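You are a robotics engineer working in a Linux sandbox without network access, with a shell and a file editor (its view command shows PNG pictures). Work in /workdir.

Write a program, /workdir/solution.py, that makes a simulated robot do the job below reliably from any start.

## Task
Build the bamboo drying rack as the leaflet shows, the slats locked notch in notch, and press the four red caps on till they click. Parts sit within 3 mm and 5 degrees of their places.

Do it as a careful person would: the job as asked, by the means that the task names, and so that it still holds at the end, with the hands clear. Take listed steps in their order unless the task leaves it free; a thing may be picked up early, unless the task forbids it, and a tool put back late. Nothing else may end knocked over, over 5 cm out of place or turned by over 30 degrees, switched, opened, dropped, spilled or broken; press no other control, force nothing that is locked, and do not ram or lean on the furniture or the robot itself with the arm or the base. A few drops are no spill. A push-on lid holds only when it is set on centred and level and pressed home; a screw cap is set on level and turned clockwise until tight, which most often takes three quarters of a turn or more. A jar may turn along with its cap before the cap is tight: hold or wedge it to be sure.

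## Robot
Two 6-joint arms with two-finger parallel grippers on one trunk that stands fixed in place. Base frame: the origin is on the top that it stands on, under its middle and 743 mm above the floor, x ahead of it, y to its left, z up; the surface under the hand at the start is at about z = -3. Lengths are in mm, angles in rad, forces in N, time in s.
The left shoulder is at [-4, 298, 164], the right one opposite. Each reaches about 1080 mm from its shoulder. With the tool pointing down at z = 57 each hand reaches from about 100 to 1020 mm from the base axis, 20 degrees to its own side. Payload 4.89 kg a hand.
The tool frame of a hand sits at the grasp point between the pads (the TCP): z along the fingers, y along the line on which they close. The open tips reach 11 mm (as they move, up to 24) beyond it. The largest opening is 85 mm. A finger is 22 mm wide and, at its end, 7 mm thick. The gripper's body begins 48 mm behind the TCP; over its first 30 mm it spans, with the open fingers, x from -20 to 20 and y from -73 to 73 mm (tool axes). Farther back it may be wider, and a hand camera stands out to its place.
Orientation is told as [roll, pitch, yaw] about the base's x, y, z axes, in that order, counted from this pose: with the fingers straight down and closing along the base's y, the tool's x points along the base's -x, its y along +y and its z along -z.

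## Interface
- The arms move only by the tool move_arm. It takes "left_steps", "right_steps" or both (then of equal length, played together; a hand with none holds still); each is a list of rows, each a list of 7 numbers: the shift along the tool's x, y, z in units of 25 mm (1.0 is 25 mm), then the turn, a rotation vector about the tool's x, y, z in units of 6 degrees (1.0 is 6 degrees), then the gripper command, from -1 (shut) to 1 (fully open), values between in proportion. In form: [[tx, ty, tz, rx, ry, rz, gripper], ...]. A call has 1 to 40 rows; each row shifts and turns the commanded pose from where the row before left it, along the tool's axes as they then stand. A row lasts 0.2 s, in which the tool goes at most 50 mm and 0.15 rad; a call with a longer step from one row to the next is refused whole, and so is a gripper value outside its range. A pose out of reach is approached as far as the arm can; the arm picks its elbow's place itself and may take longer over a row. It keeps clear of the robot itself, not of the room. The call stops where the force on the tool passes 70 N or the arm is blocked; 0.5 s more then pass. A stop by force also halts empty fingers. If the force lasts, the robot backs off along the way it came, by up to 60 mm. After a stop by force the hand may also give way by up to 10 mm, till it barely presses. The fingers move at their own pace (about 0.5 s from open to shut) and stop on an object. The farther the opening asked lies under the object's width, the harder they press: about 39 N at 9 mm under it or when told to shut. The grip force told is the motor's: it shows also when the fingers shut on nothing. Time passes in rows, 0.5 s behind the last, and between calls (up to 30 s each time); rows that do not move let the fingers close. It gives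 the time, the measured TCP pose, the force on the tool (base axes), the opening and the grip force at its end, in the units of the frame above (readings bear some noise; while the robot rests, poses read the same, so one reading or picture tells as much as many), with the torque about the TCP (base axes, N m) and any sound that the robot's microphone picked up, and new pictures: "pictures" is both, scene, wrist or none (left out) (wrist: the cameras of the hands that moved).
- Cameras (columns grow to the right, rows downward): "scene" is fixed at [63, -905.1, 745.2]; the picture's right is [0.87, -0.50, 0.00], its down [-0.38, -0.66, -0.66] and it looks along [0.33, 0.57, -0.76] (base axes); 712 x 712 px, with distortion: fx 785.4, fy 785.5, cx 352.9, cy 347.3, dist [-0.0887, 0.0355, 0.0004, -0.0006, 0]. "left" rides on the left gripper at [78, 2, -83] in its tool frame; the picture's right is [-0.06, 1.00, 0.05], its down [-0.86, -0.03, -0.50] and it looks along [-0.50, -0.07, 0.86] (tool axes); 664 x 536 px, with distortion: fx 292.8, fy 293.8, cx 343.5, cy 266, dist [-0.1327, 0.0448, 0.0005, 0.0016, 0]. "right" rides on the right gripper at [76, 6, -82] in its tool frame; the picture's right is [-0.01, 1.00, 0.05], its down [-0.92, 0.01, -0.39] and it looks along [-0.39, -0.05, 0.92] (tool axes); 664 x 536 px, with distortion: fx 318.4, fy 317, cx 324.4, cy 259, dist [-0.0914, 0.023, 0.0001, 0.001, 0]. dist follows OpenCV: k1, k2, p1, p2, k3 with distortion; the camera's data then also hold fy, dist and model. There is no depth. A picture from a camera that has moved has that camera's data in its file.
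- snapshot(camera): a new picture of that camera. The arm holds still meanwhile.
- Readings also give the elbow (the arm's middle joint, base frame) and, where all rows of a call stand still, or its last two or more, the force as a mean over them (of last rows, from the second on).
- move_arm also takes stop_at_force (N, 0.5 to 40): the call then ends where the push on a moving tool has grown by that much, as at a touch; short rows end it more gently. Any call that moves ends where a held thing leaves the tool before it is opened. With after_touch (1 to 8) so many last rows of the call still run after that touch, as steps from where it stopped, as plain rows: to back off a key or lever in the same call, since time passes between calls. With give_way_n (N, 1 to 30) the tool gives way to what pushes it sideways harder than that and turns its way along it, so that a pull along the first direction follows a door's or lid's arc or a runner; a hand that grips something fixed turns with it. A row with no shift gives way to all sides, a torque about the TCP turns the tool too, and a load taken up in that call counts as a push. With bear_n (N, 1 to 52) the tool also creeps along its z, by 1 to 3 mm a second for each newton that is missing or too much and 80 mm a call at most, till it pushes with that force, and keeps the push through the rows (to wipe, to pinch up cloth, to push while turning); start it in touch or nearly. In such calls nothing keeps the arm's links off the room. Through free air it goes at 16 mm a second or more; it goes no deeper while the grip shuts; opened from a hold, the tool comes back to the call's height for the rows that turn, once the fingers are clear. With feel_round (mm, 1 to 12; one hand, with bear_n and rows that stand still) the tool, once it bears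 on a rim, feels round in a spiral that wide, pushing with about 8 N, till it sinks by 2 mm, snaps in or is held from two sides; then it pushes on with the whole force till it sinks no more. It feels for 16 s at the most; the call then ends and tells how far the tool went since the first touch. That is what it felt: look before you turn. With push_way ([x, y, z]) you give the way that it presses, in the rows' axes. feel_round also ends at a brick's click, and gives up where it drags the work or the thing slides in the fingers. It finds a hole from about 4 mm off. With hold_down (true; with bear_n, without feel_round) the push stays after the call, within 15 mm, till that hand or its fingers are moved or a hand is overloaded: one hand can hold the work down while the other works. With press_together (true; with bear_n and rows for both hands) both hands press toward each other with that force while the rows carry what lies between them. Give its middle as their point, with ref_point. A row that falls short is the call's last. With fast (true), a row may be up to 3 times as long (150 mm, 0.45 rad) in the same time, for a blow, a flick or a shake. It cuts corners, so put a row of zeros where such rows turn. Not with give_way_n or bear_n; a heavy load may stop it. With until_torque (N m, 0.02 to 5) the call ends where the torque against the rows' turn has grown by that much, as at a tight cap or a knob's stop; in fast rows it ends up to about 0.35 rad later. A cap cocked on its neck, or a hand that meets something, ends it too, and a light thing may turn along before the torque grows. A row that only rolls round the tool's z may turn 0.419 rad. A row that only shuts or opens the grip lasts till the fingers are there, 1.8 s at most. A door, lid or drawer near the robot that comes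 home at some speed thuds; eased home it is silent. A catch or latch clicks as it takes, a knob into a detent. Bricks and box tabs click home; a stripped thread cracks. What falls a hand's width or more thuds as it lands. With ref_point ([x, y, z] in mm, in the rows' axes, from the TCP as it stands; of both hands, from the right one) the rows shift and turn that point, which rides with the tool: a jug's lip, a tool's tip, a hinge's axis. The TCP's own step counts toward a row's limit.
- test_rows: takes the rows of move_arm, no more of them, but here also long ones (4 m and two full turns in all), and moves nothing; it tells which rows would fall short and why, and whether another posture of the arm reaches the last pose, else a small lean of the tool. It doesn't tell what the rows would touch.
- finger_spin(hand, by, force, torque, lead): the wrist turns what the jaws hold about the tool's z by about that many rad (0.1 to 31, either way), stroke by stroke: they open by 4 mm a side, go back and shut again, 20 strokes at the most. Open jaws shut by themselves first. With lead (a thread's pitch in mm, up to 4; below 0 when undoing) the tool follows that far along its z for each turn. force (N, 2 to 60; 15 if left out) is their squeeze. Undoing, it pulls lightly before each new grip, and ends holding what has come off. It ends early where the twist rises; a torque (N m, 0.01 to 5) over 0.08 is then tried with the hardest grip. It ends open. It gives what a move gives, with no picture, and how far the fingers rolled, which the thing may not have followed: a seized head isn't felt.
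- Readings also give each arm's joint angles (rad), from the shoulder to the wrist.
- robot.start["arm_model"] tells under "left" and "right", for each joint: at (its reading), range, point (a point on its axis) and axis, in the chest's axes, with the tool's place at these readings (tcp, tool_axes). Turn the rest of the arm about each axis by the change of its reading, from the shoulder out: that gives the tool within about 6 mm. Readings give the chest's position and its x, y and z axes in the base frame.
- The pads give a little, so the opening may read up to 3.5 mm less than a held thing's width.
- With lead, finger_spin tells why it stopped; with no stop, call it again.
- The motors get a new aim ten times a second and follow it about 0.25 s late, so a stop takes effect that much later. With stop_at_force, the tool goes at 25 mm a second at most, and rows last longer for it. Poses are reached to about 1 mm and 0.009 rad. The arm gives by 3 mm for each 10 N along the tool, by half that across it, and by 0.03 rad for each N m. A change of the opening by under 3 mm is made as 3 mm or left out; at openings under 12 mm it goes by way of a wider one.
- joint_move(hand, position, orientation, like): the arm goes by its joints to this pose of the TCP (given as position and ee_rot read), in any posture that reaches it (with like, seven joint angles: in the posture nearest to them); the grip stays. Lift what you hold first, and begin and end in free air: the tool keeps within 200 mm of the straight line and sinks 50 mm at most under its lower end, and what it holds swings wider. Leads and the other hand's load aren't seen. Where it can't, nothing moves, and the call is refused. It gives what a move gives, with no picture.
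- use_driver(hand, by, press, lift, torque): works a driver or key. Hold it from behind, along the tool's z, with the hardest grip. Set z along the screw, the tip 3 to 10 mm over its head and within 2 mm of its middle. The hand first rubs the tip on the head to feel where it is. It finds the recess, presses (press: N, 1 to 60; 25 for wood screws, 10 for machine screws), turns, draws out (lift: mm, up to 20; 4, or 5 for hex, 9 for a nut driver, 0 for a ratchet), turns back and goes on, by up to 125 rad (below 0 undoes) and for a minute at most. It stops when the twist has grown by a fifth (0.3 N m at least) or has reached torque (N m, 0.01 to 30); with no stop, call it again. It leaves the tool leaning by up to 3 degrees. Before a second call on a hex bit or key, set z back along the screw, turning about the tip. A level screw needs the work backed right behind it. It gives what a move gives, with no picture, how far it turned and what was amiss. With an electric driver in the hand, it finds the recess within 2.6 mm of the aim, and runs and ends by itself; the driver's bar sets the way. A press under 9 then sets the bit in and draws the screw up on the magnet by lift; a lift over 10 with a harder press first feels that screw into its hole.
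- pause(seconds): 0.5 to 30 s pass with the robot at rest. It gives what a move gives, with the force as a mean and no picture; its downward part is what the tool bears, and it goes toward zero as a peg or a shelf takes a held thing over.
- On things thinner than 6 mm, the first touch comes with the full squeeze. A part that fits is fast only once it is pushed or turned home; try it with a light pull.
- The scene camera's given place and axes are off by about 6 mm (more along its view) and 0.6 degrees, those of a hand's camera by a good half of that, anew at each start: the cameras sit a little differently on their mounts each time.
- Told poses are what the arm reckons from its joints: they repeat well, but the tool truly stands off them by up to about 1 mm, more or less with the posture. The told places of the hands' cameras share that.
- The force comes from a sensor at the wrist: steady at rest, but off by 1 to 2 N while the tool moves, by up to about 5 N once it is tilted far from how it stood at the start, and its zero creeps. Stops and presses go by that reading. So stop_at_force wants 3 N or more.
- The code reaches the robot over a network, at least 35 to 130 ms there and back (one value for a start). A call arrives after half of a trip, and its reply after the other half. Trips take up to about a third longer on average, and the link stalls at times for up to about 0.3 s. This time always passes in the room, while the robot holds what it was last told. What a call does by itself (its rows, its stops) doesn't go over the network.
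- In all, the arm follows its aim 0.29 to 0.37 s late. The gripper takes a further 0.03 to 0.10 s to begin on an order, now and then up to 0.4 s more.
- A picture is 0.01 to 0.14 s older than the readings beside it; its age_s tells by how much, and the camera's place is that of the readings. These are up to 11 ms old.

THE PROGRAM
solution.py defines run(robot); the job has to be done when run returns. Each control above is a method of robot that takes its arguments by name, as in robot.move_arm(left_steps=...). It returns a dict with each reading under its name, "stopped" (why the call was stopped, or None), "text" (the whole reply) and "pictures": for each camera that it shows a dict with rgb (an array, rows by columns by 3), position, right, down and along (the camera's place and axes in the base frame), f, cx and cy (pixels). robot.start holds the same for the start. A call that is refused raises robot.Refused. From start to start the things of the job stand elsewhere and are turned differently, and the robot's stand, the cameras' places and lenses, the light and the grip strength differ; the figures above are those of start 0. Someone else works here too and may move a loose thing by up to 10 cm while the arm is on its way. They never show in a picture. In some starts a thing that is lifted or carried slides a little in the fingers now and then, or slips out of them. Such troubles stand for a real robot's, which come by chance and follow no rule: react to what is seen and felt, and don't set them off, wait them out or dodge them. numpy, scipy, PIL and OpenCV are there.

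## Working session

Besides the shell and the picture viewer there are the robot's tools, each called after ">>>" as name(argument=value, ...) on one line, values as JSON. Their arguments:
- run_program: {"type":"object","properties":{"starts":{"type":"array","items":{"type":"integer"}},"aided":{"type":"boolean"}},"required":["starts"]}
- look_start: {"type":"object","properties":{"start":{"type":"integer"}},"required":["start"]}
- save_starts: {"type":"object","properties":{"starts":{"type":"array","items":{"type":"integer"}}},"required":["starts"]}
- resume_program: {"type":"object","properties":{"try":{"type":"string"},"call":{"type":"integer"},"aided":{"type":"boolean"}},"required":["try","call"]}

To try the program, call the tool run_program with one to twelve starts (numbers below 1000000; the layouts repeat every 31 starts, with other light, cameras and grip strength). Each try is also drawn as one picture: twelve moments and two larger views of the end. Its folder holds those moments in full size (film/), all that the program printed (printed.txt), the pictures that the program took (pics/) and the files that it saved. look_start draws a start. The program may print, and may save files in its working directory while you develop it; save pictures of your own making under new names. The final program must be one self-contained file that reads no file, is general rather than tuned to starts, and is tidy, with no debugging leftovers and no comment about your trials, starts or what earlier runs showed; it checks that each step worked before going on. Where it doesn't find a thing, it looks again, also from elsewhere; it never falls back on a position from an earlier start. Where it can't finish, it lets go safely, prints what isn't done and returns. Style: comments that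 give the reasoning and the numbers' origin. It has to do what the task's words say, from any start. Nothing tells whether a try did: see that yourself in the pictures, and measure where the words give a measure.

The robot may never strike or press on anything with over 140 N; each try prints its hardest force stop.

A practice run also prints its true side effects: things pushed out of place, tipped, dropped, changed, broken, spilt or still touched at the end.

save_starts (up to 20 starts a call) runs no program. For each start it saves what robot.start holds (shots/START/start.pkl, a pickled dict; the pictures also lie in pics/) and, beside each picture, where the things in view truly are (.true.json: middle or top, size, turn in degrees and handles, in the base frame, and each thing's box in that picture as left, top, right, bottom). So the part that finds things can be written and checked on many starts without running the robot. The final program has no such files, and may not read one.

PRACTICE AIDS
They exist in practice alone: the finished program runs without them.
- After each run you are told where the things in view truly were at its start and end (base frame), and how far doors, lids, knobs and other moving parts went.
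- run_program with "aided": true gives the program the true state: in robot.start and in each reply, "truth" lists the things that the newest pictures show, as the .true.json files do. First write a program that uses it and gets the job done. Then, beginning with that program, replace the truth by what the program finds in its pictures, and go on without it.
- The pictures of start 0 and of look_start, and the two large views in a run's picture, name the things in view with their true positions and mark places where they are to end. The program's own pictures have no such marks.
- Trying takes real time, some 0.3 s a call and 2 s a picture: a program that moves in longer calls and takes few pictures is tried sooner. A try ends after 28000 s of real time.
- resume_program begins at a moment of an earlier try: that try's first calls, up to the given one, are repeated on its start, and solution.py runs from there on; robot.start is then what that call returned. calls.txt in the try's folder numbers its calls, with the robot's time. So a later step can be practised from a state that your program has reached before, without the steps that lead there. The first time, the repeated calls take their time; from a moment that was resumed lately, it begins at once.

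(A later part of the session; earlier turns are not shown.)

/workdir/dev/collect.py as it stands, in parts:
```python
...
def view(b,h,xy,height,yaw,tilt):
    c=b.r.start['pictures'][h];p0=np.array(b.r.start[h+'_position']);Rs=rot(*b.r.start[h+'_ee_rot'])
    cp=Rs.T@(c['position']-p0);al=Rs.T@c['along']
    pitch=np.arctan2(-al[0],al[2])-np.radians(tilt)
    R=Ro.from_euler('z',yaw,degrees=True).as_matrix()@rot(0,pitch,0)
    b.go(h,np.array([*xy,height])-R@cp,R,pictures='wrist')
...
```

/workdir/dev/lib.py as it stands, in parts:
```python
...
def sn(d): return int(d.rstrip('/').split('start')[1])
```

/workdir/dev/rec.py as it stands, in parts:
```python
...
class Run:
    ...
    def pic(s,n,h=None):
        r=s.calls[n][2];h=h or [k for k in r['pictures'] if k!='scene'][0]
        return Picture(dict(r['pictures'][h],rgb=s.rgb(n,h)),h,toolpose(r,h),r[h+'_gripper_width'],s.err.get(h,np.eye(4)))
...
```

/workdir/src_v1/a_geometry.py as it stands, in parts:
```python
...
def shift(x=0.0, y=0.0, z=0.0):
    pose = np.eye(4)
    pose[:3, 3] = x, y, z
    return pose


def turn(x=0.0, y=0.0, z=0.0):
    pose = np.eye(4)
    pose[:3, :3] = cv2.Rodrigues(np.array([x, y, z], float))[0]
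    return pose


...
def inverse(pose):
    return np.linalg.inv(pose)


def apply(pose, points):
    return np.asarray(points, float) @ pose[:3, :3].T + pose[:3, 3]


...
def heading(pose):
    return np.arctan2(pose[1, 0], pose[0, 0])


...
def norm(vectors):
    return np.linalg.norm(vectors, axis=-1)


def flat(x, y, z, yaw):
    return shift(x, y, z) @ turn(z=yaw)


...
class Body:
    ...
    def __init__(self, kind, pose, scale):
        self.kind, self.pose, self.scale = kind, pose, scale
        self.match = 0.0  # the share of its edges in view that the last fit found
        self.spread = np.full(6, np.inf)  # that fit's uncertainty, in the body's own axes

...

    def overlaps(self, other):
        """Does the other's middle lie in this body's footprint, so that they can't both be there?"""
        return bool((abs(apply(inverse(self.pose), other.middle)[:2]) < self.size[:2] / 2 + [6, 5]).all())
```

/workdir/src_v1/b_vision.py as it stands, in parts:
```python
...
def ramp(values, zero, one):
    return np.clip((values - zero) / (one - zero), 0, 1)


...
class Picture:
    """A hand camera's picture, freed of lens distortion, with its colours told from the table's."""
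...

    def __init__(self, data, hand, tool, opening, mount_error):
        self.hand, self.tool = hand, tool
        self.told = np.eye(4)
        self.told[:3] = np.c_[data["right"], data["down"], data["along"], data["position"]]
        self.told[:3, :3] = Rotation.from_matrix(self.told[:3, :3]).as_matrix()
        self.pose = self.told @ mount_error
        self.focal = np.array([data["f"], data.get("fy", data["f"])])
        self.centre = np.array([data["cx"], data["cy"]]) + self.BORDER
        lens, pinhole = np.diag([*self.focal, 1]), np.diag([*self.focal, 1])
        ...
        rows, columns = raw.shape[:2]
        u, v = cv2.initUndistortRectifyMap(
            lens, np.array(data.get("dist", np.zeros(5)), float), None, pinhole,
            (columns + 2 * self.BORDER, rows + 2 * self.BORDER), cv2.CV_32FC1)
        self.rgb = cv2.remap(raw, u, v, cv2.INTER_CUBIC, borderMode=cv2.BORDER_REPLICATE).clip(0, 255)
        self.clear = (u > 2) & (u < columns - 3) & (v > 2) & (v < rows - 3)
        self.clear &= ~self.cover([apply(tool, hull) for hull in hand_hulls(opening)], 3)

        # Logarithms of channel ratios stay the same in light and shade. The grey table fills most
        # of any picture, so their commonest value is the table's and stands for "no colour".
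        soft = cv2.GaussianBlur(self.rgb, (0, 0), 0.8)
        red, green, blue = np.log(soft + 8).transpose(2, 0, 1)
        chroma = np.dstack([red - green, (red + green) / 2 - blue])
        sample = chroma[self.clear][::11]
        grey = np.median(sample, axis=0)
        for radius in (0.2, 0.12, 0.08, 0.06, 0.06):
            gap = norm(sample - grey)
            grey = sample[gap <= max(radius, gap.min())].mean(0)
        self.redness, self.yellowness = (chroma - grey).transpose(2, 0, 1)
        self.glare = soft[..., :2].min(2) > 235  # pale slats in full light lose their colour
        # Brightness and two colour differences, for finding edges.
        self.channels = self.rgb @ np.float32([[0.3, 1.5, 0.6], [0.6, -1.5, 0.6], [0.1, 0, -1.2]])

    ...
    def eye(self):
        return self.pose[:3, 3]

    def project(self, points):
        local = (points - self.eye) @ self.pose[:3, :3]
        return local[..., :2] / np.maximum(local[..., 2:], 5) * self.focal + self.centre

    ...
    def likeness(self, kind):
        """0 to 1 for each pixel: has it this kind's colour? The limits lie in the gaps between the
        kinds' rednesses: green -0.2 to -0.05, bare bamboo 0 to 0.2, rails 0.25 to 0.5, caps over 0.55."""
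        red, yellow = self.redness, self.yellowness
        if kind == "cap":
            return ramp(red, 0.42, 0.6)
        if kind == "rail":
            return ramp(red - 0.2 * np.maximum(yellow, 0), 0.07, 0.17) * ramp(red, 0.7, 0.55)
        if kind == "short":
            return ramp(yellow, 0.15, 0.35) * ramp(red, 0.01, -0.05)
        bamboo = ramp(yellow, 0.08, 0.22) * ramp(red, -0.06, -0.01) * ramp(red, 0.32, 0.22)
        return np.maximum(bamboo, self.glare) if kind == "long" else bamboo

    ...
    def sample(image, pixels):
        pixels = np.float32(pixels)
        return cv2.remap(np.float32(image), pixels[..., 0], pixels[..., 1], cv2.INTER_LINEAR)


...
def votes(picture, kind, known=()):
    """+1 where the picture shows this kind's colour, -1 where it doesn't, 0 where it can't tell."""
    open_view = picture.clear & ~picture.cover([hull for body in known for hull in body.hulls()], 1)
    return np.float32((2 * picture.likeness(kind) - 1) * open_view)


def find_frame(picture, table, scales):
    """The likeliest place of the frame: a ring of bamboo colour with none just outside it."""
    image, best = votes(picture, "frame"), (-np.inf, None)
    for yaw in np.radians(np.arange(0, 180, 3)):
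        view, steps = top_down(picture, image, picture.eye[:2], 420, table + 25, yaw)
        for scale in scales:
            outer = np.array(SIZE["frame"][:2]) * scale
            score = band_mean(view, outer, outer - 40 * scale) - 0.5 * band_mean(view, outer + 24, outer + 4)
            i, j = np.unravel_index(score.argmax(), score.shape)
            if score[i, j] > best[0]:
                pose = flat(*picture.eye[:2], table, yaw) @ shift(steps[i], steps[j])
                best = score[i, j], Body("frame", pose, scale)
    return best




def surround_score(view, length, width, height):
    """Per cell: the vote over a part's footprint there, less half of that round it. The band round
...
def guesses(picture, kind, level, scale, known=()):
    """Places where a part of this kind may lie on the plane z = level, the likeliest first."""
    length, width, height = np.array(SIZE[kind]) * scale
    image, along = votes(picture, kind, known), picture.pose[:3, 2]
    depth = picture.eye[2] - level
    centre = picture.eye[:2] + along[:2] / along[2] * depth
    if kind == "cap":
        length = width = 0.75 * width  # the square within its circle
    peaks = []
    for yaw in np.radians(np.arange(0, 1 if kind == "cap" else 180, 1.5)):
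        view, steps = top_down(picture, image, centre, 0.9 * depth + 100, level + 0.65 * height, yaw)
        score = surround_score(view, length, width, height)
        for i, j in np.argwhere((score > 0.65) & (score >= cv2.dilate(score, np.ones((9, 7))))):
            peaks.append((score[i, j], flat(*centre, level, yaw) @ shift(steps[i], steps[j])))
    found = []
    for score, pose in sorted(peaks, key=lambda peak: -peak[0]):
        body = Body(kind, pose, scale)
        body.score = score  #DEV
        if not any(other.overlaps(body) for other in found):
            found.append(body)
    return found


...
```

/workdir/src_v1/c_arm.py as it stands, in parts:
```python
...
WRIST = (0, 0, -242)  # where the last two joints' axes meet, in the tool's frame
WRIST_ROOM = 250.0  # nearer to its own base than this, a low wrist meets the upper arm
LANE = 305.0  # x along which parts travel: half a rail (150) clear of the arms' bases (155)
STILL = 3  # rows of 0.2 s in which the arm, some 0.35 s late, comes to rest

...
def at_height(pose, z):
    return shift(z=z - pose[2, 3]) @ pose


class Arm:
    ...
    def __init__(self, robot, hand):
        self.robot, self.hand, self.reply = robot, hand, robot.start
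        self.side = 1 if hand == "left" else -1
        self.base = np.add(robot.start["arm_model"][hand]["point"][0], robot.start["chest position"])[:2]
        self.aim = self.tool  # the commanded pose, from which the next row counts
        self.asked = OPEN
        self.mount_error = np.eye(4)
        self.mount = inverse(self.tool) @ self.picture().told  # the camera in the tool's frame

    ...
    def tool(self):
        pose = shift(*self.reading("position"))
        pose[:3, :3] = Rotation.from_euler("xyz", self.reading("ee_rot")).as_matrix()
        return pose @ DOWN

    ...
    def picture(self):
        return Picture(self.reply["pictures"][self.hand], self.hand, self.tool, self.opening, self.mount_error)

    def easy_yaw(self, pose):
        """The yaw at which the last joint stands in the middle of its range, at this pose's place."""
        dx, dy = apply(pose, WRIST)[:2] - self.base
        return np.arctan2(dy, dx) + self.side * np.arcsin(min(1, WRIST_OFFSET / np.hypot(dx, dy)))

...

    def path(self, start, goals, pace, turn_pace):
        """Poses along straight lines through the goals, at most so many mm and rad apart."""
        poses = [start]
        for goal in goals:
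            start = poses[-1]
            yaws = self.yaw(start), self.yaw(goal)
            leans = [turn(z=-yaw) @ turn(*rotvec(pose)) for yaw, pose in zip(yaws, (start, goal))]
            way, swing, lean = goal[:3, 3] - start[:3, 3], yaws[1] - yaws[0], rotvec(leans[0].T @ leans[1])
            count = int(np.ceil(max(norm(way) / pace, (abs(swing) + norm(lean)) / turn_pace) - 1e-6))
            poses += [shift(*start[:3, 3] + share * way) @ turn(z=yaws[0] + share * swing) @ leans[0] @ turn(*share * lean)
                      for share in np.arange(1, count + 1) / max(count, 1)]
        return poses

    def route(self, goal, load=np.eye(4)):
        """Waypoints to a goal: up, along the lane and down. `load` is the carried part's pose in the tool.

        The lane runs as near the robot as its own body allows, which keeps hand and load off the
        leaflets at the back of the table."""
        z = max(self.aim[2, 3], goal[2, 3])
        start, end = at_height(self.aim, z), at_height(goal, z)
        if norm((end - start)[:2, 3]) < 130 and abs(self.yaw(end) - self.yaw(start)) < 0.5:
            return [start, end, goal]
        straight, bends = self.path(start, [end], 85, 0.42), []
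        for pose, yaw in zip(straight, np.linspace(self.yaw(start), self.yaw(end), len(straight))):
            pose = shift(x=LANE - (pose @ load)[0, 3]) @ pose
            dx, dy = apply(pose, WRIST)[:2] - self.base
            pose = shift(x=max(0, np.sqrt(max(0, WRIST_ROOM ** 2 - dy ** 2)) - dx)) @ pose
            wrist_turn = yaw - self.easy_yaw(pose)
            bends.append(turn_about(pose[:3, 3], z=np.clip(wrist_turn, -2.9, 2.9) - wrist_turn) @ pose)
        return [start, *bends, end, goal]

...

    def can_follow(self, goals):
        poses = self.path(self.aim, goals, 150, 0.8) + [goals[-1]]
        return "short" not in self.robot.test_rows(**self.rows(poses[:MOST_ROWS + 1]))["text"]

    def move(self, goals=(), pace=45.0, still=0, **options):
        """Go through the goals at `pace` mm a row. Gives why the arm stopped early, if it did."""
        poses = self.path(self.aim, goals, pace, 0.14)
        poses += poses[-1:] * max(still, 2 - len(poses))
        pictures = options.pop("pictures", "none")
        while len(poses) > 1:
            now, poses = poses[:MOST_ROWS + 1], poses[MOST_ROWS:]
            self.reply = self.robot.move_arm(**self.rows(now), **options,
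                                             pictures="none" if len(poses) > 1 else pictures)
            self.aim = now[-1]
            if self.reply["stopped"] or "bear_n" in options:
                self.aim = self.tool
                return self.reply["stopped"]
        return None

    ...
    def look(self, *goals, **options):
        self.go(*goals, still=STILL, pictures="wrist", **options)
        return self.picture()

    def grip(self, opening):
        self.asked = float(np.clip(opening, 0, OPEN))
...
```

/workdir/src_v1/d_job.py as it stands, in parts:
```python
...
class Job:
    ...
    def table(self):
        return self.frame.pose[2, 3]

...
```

```bash
cd /workdir && python3 - <<'E'
import re
def sub(f,a,b,n=1):
    s=open(f).read();assert s.count(a)>=1,(f,a);open(f,'w').write(s.replace(a,b) if n==0 else s.replace(a,b,n))
V='src/b_vision.py'
sub(V,"def __init__(self, data, hand, tool, opening, mount_error):","def __init__(self, data, hand, tool, opening, mount_error, grey=None):")
sub(V,'''        # Logarithms of channel ratios stay the same in light and shade. The grey table fills most
        # of any picture, so their commonest value is the table's and stands for "no colour".
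''','''        # Logarithms of channel ratios stay the same in light and shade. The grey table's stand for
        # "no colour": they are the commonest in a view from high up, and close to those in the rest.
''')
sub(V,'''        grey = np.median(sample, axis=0)
        for radius in (0.2, 0.12, 0.08, 0.06, 0.06):
            gap = norm(sample - grey)
            grey = sample[gap <= max(radius, gap.min())].mean(0)
        self.redness, self.yellowness = (chroma - grey).transpose(2, 0, 1)
''','''        self.grey = np.median(sample, axis=0) if grey is None else grey
        for radius in (0.2, 0.12, 0.08, 0.06, 0.06) if grey is None else (0.08, 0.06):
            gap = norm(sample - self.grey)
            self.grey = sample[gap <= max(radius, gap.min())].mean(0)
        self.redness, self.yellowness = (chroma - self.grey).transpose(2, 0, 1).copy()
''')
sub(V,'''The limits lie in the gaps between the
        kinds' rednesses: green -0.2 to -0.05, bare bamboo 0 to 0.2, rails 0.25 to 0.5, caps over 0.55."""''','''The limits lie between the kinds'
        rednesses: green -0.2 to -0.05, bare bamboo 0 to 0.2, rails 0.25 to 0.5, caps from 0.45 on.
        Rails and caps overlap, and are told apart by their shapes."""''')
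sub(V,"ramp(red, 0.42, 0.6)","ramp(red, 0.32, 0.46)")
sub(V," * ramp(red, 0.7, 0.55)","")
sub(V,'''def find_frame(picture, table, scales):
    """The likeliest place of the frame: a ring of bamboo colour with none just outside it."""
    image, best = votes(picture, "frame"), (-np.inf, None)''','''def find_frame(picture, table, scales, colours=("frame",), known=()):
    """The likeliest place of the frame, a ring of these colours with none just outside it, and its score."""
    image, best = np.max([votes(picture, kind, known) for kind in colours], axis=0), (-np.inf, None)''')
sub(V,"    return best\n\n\n\n\ndef surround","    return best\n\n\ndef surround")
sub(V,'''        for i, j in np.argwhere((score > 0.65) & (score >= cv2.dilate(score, np.ones((9, 7))))):
            peaks.append((score[i, j], flat(*centre, level, yaw) @ shift(steps[i], steps[j])))
''','''        if score.max() > 0.65:
            for i, j in np.argwhere((score > 0.65) & (score >= cv2.dilate(score, np.ones((9, 7), np.uint8)))):
                peaks.append((score[i, j], flat(*centre, level, yaw) @ shift(steps[i], steps[j])))
''')
open(V,'a').write('''

SLOT_PITCH, POST_HALF_WIDTH, SHELF_DEPTH = 38.0, 20.0, 360.0  # the steel shelf, measured on pictures


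def find_shelf(pictures, table):
    """The corner of the shelf beside the table, with x along its face; None if it isn't in view.

    Its posts bear a row of dark slots. Along a plumb line through a post, and nowhere else, the
    brightness beats with their pitch and in the same phase in every picture."""
    xs, ys = np.arange(150, 1000, 3.0), np.arange(-900, -350, 4.0)
    zs = table + np.arange(48) * SLOT_PITCH / 8
    lines = np.stack(np.meshgrid(xs, ys, zs, indexing="ij"), axis=-1).reshape(len(xs), -1, 3)
    beats = []
    for picture in pictures:
        bright, clear = (picture.sample(image, picture.project(lines)).reshape(len(xs), len(ys), -1, 8)
                         for image in (np.log(picture.channels[..., 0] + 8), picture.clear))
        beat = (bright * np.exp(2j * np.pi * np.arange(8) / 8)).mean(-1) * (clear > 0.99).all(-1)
        beats.append(beat / np.maximum(abs(beat), 0.1))
    score = abs(np.mean(beats, axis=(0, 3)))
    # Slats lying side by side beat too, but not along one line only.
    narrow = score - np.minimum(np.roll(score, 5, axis=0), np.roll(score, -5, axis=0))
    posts = np.argwhere((score > 0.75) & (narrow > 0.5) & (score >= cv2.dilate(score, np.ones((31, 31), np.uint8))))
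    if not len(posts):
        return None
    front = np.array([xs[posts[0, 0]], ys[posts[0, 1]]])
    yaws = np.linspace(-0.25, 0.25, 51)
    rear = front + np.multiply.outer(SHELF_DEPTH + np.arange(-12, 13, 3), np.c_[np.cos(yaws), np.sin(yaws)])
    rear = Picture.sample(score, ((rear - [xs[0], ys[0]]) / [3, 4])[..., ::-1]).max(0)
    yaw = yaws[rear.argmax()] if rear.max() > 0.45 else 0.2  # unseen, it is taken to slant toward the table
    return flat(*front, 0, yaw) @ shift(x=-POST_HALF_WIDTH)
''')
G='src/a_geometry.py'
sub(G,".any(1)\n\n\n\n    def overlaps",".any(1)\n\n    def overlaps")
A='src/c_arm.py'
sub(A,'''        self.mount_error = np.eye(4)
''','''        self.held = None  # the part in the fingers, in the tool's frame
        self.shelf = None  # the corner of the shelf that this arm has to clear
        self.sounds = []
        self.mount_error, self.grey = np.eye(4), None  # what is learnt about the camera
''')
sub(A,"self.tool, self.opening, self.mount_error)","self.tool, self.opening,\n                       self.mount_error, self.grey)")
sub(A,'''    def path(self, start''','''    def wrist_radius(self, pose):
        return norm(apply(pose, WRIST)[:2] - self.base)

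    def shelf_gap(self, pose):
        """How far the arm keeps off the shelf in this pose. Seen from above, the forearm, the three
        wrist joints, the knuckles and the camera are discs; the links' lengths are the arm model's."""
        if self.shelf is None:
            return np.inf
        ahead, left = turn(z=self.easy_yaw(pose))[:3, :2].T
        link = np.cross(pose[:3, 2], left)
        middle = apply(pose, WRIST) - 100 * link / norm(link)
        outer = middle + 127 * self.side * left
        discs = np.vstack([outer - np.outer((200, 150, 100, 50, 0), ahead), middle,
                           apply(pose, [WRIST, (0, 45, -70), (0, -45, -70), self.mount[:3, 3]])])
        along, off, _ = apply(inverse(self.shelf), discs).T
        return (np.hypot(np.minimum(along, 0), np.maximum(off, 0)) - (45, 45, 45, 45, 63, 50, 50, 30, 30, 35)).min()

    def path(self, start''')
sub(A,'''    def route(self, goal, load=np.eye(4)):
        """Waypoints to a goal: up, along the lane and down. `load` is the carried part's pose in the tool.
''','''    def route(self, goal, load=np.eye(4), start=None):
        """Waypoints to a goal: up, along the lane and down. `load` is the carried part's pose in the tool.
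''')
sub(A,'''        z = max(self.aim[2, 3], goal[2, 3])
        start, end = at_height(self.aim, z), at_height(goal, z)
''','''        start = self.aim if start is None else start
        z = max(start[2, 3], goal[2, 3])
        start, end = at_height(start, z), at_height(goal, z)
''')
sub(A,'''            pose = shift(x=LANE - (pose @ load)[0, 3]) @ pose
            dx, dy = apply(pose, WRIST)[:2] - self.base
            pose = shift(x=max(0, np.sqrt(max(0, WRIST_ROOM ** 2 - dy ** 2)) - dx)) @ pose
''','''            choices = [shift(x=LANE - (pose @ load)[0, 3] + dx) @ pose for dx in sorted(range(-150, 151, 10), key=abs)]
            pose = max(choices, key=lambda choice: min(
                0, self.wrist_radius(choice) - WRIST_ROOM, self.shelf_gap(choice) - 3 * SHELF_ROOM))
''')
sub(A,'''    def can_follow(self, goals):
        poses = self.path(self.aim, goals, 150, 0.8) + [goals[-1]]
''','''    def can_follow(self, goals):
        """Does the way through these goals keep off the shelf and the robot, and stay in reach?"""
        if min(map(self.shelf_gap, self.path(goals[0], goals[1:], 25, 0.2))) < min(SHELF_ROOM, self.shelf_gap(self.aim) - 3):
            return False
        poses = self.path(self.aim, goals, 150, 0.8) + [goals[-1]]
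''')
sub(A,'''STILL = 3''','''SHELF_ROOM = 8.0  # the least gap to the shelf, whose place is known to about 5 mm
STILL = 3''')
sub(A,'''            self.aim = now[-1]
''','''            self.aim = now[-1]
            self.sounds.append(str(self.reply.get("heard")))
''')
sub(A,'''        return self.picture()

    def grip''','''        picture = self.picture()
        if self.grey is None:
            self.grey = picture.grey
        return picture

    def grip''')
E
cd dev && cat > t8.py <<'E'
from rec import *
for d in sorted(glob.glob('/workdir/runs/014_*')):
    R=Run(d);s=sn(d);P=[R.pic(n) for n in (5,6,7)];t=time.time()
    S=find_shelf(P,TR.table(s));print(s%31,S[:2,3],np.degrees(heading(S)).round(),time.time()-t)
for d in sorted(glob.glob('/workdir/runs/01[23]_*')):
    R=Run(d);g={'left':[],'right':[]}
    for (n,h) in R.png:
        if h!='scene' and n>0 and (n<22 or n%4==0): g[h].append(R.pic(n,h).grey)
    print(d[-8:],*[(h,np.round(v[0],2),(norm(np.array(v)-v[0])*100).round().astype(int).tolist()) for h,v in g.items()])
E
python3 t8.py
```

```text
13 [ 286.  -687.8] -1.0 0.9469845294952393
14 [ 316.02 -688.8 ] 2.0 0.651768684387207
20 [ 433.4  -467.97] 11.0 0.5599765777587891
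24 [ 325.08 -509.8 ] 5.0 0.5658457279205322
27 [ 439.4  -467.97] 11.0 0.5643558502197266
0 [ 433.2  -694.79] 8.0 0.6087174415588379
1 [ 223.17 -541.41] -7.0 0.6770303249359131
3 [ 307.  -535.6] -1.0 0.833038330078125
2_start1 ('left', array([0.1 , 0.07], dtype=float32), [0, 0, 0, 0]) ('right', array([0.1 , 0.07], dtype=float32), [0, 2, 3, 1, 1, 0, 0, 0, 0, 0, 0, 0, 1, 0, 0, 2])
2_start2 ('left', array([0.05, 0.09], dtype=float32), [0, 1, 0, 1]) ('right', array([0.02, 0.06], dtype=float32), [0, 1, 2, 0, 1, 1, 1, 1, 1, 31])
2_start4 ('left', array([0.13, 0.14], dtype=float32), [0, 1, 0, 0]) ('right', array([-0.04,  0.11], dtype=float32), [0, 1, 1, 0, 1, 0, 1, 2, 1, 2, 1, 2, 1, 3, 1, 1])
2_start5 ('left', array([-0.03,  0.03], dtype=float32), [0, 1, 1, 1, 2]) ('right', array([0.05, 0.04], dtype=float32), [0, 0, 1, 1, 1, 1, 0, 0, 0, 0, 0, 1, 1, 1, 1, 0, 1, 0, 0, 0, 0, 1, 0, 0, 1])
3_start0 ('left', array([-0.06,  0.1 ], dtype=float32), [0, 1, 1, 1, 0]) ('right', array([-0.04,  0.13], dtype=float32), [0, 1, 0, 1, 1, 1, 1, 1, 1, 1, 1, 0, 1, 1, 0])
_start10 ('left', array([-0.01, -0.02], dtype=float32), [0, 1, 0, 1]) ('right', array([0.01, 0.07], dtype=float32), [0, 0, 0, 1, 0, 1, 0, 0, 0, 0, 0, 0])
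_start13 ('left', array([-0.02,  0.07], dtype=float32), [0, 1, 1, 1, 0]) ('right', array([0.09, 0.1 ], dtype=float32), [0, 1, 4, 0, 0, 0, 1, 3])
3_start3 ('left', array([0.01, 0.04], dtype=float32), [0, 1, 1, 1, 0]) ('right', array([0.07, 0.16], dtype=float32), [0, 1, 2, 0, 1, 1, 1, 1, 1, 1, 1, 1, 1, 2, 1, 1, 1, 1, 0, 1, 1])
3_start6 ('left', array([0.05, 0.09], dtype=float32), [0, 1, 1, 1, 0, 0, 1]) ('right', array([0.05, 0.05], dtype=float32), [0, 1, 2, 0, 1, 1, 0, 1, 1, 0, 0, 0, 1, 0, 1, 1, 1, 1])
3_start7 ('left', array([0.05, 0.02], dtype=float32), [0, 1, 1, 1]) ('right', array([0.02, 0.05], dtype=float32), [0, 1, 1, 0, 0, 0, 1, 1])
3_start8 ('left', array([ 0.01, -0.04], dtype=float32), [0, 1, 0, 1]) ('right', array([0.04, 0.11], dtype=float32), [0, 1, 2, 0, 1, 0, 0, 1, 1, 0, 1, 0, 1, 0, 0, 1])
3_start9 ('left', array([-0.  ,  0.12], dtype=float32), [0, 0, 0, 0, 0, 25, 1, 1, 1, 27, 0, 1, 1, 1, 1, 27, 0, 27, 1]) ('right', array([-0.06,  0.06], dtype=float32), [0, 1, 0, 0, 0, 0, 0, 1, 0, 1, 1, 0, 31, 0, 0, 0, 0, 0])
```

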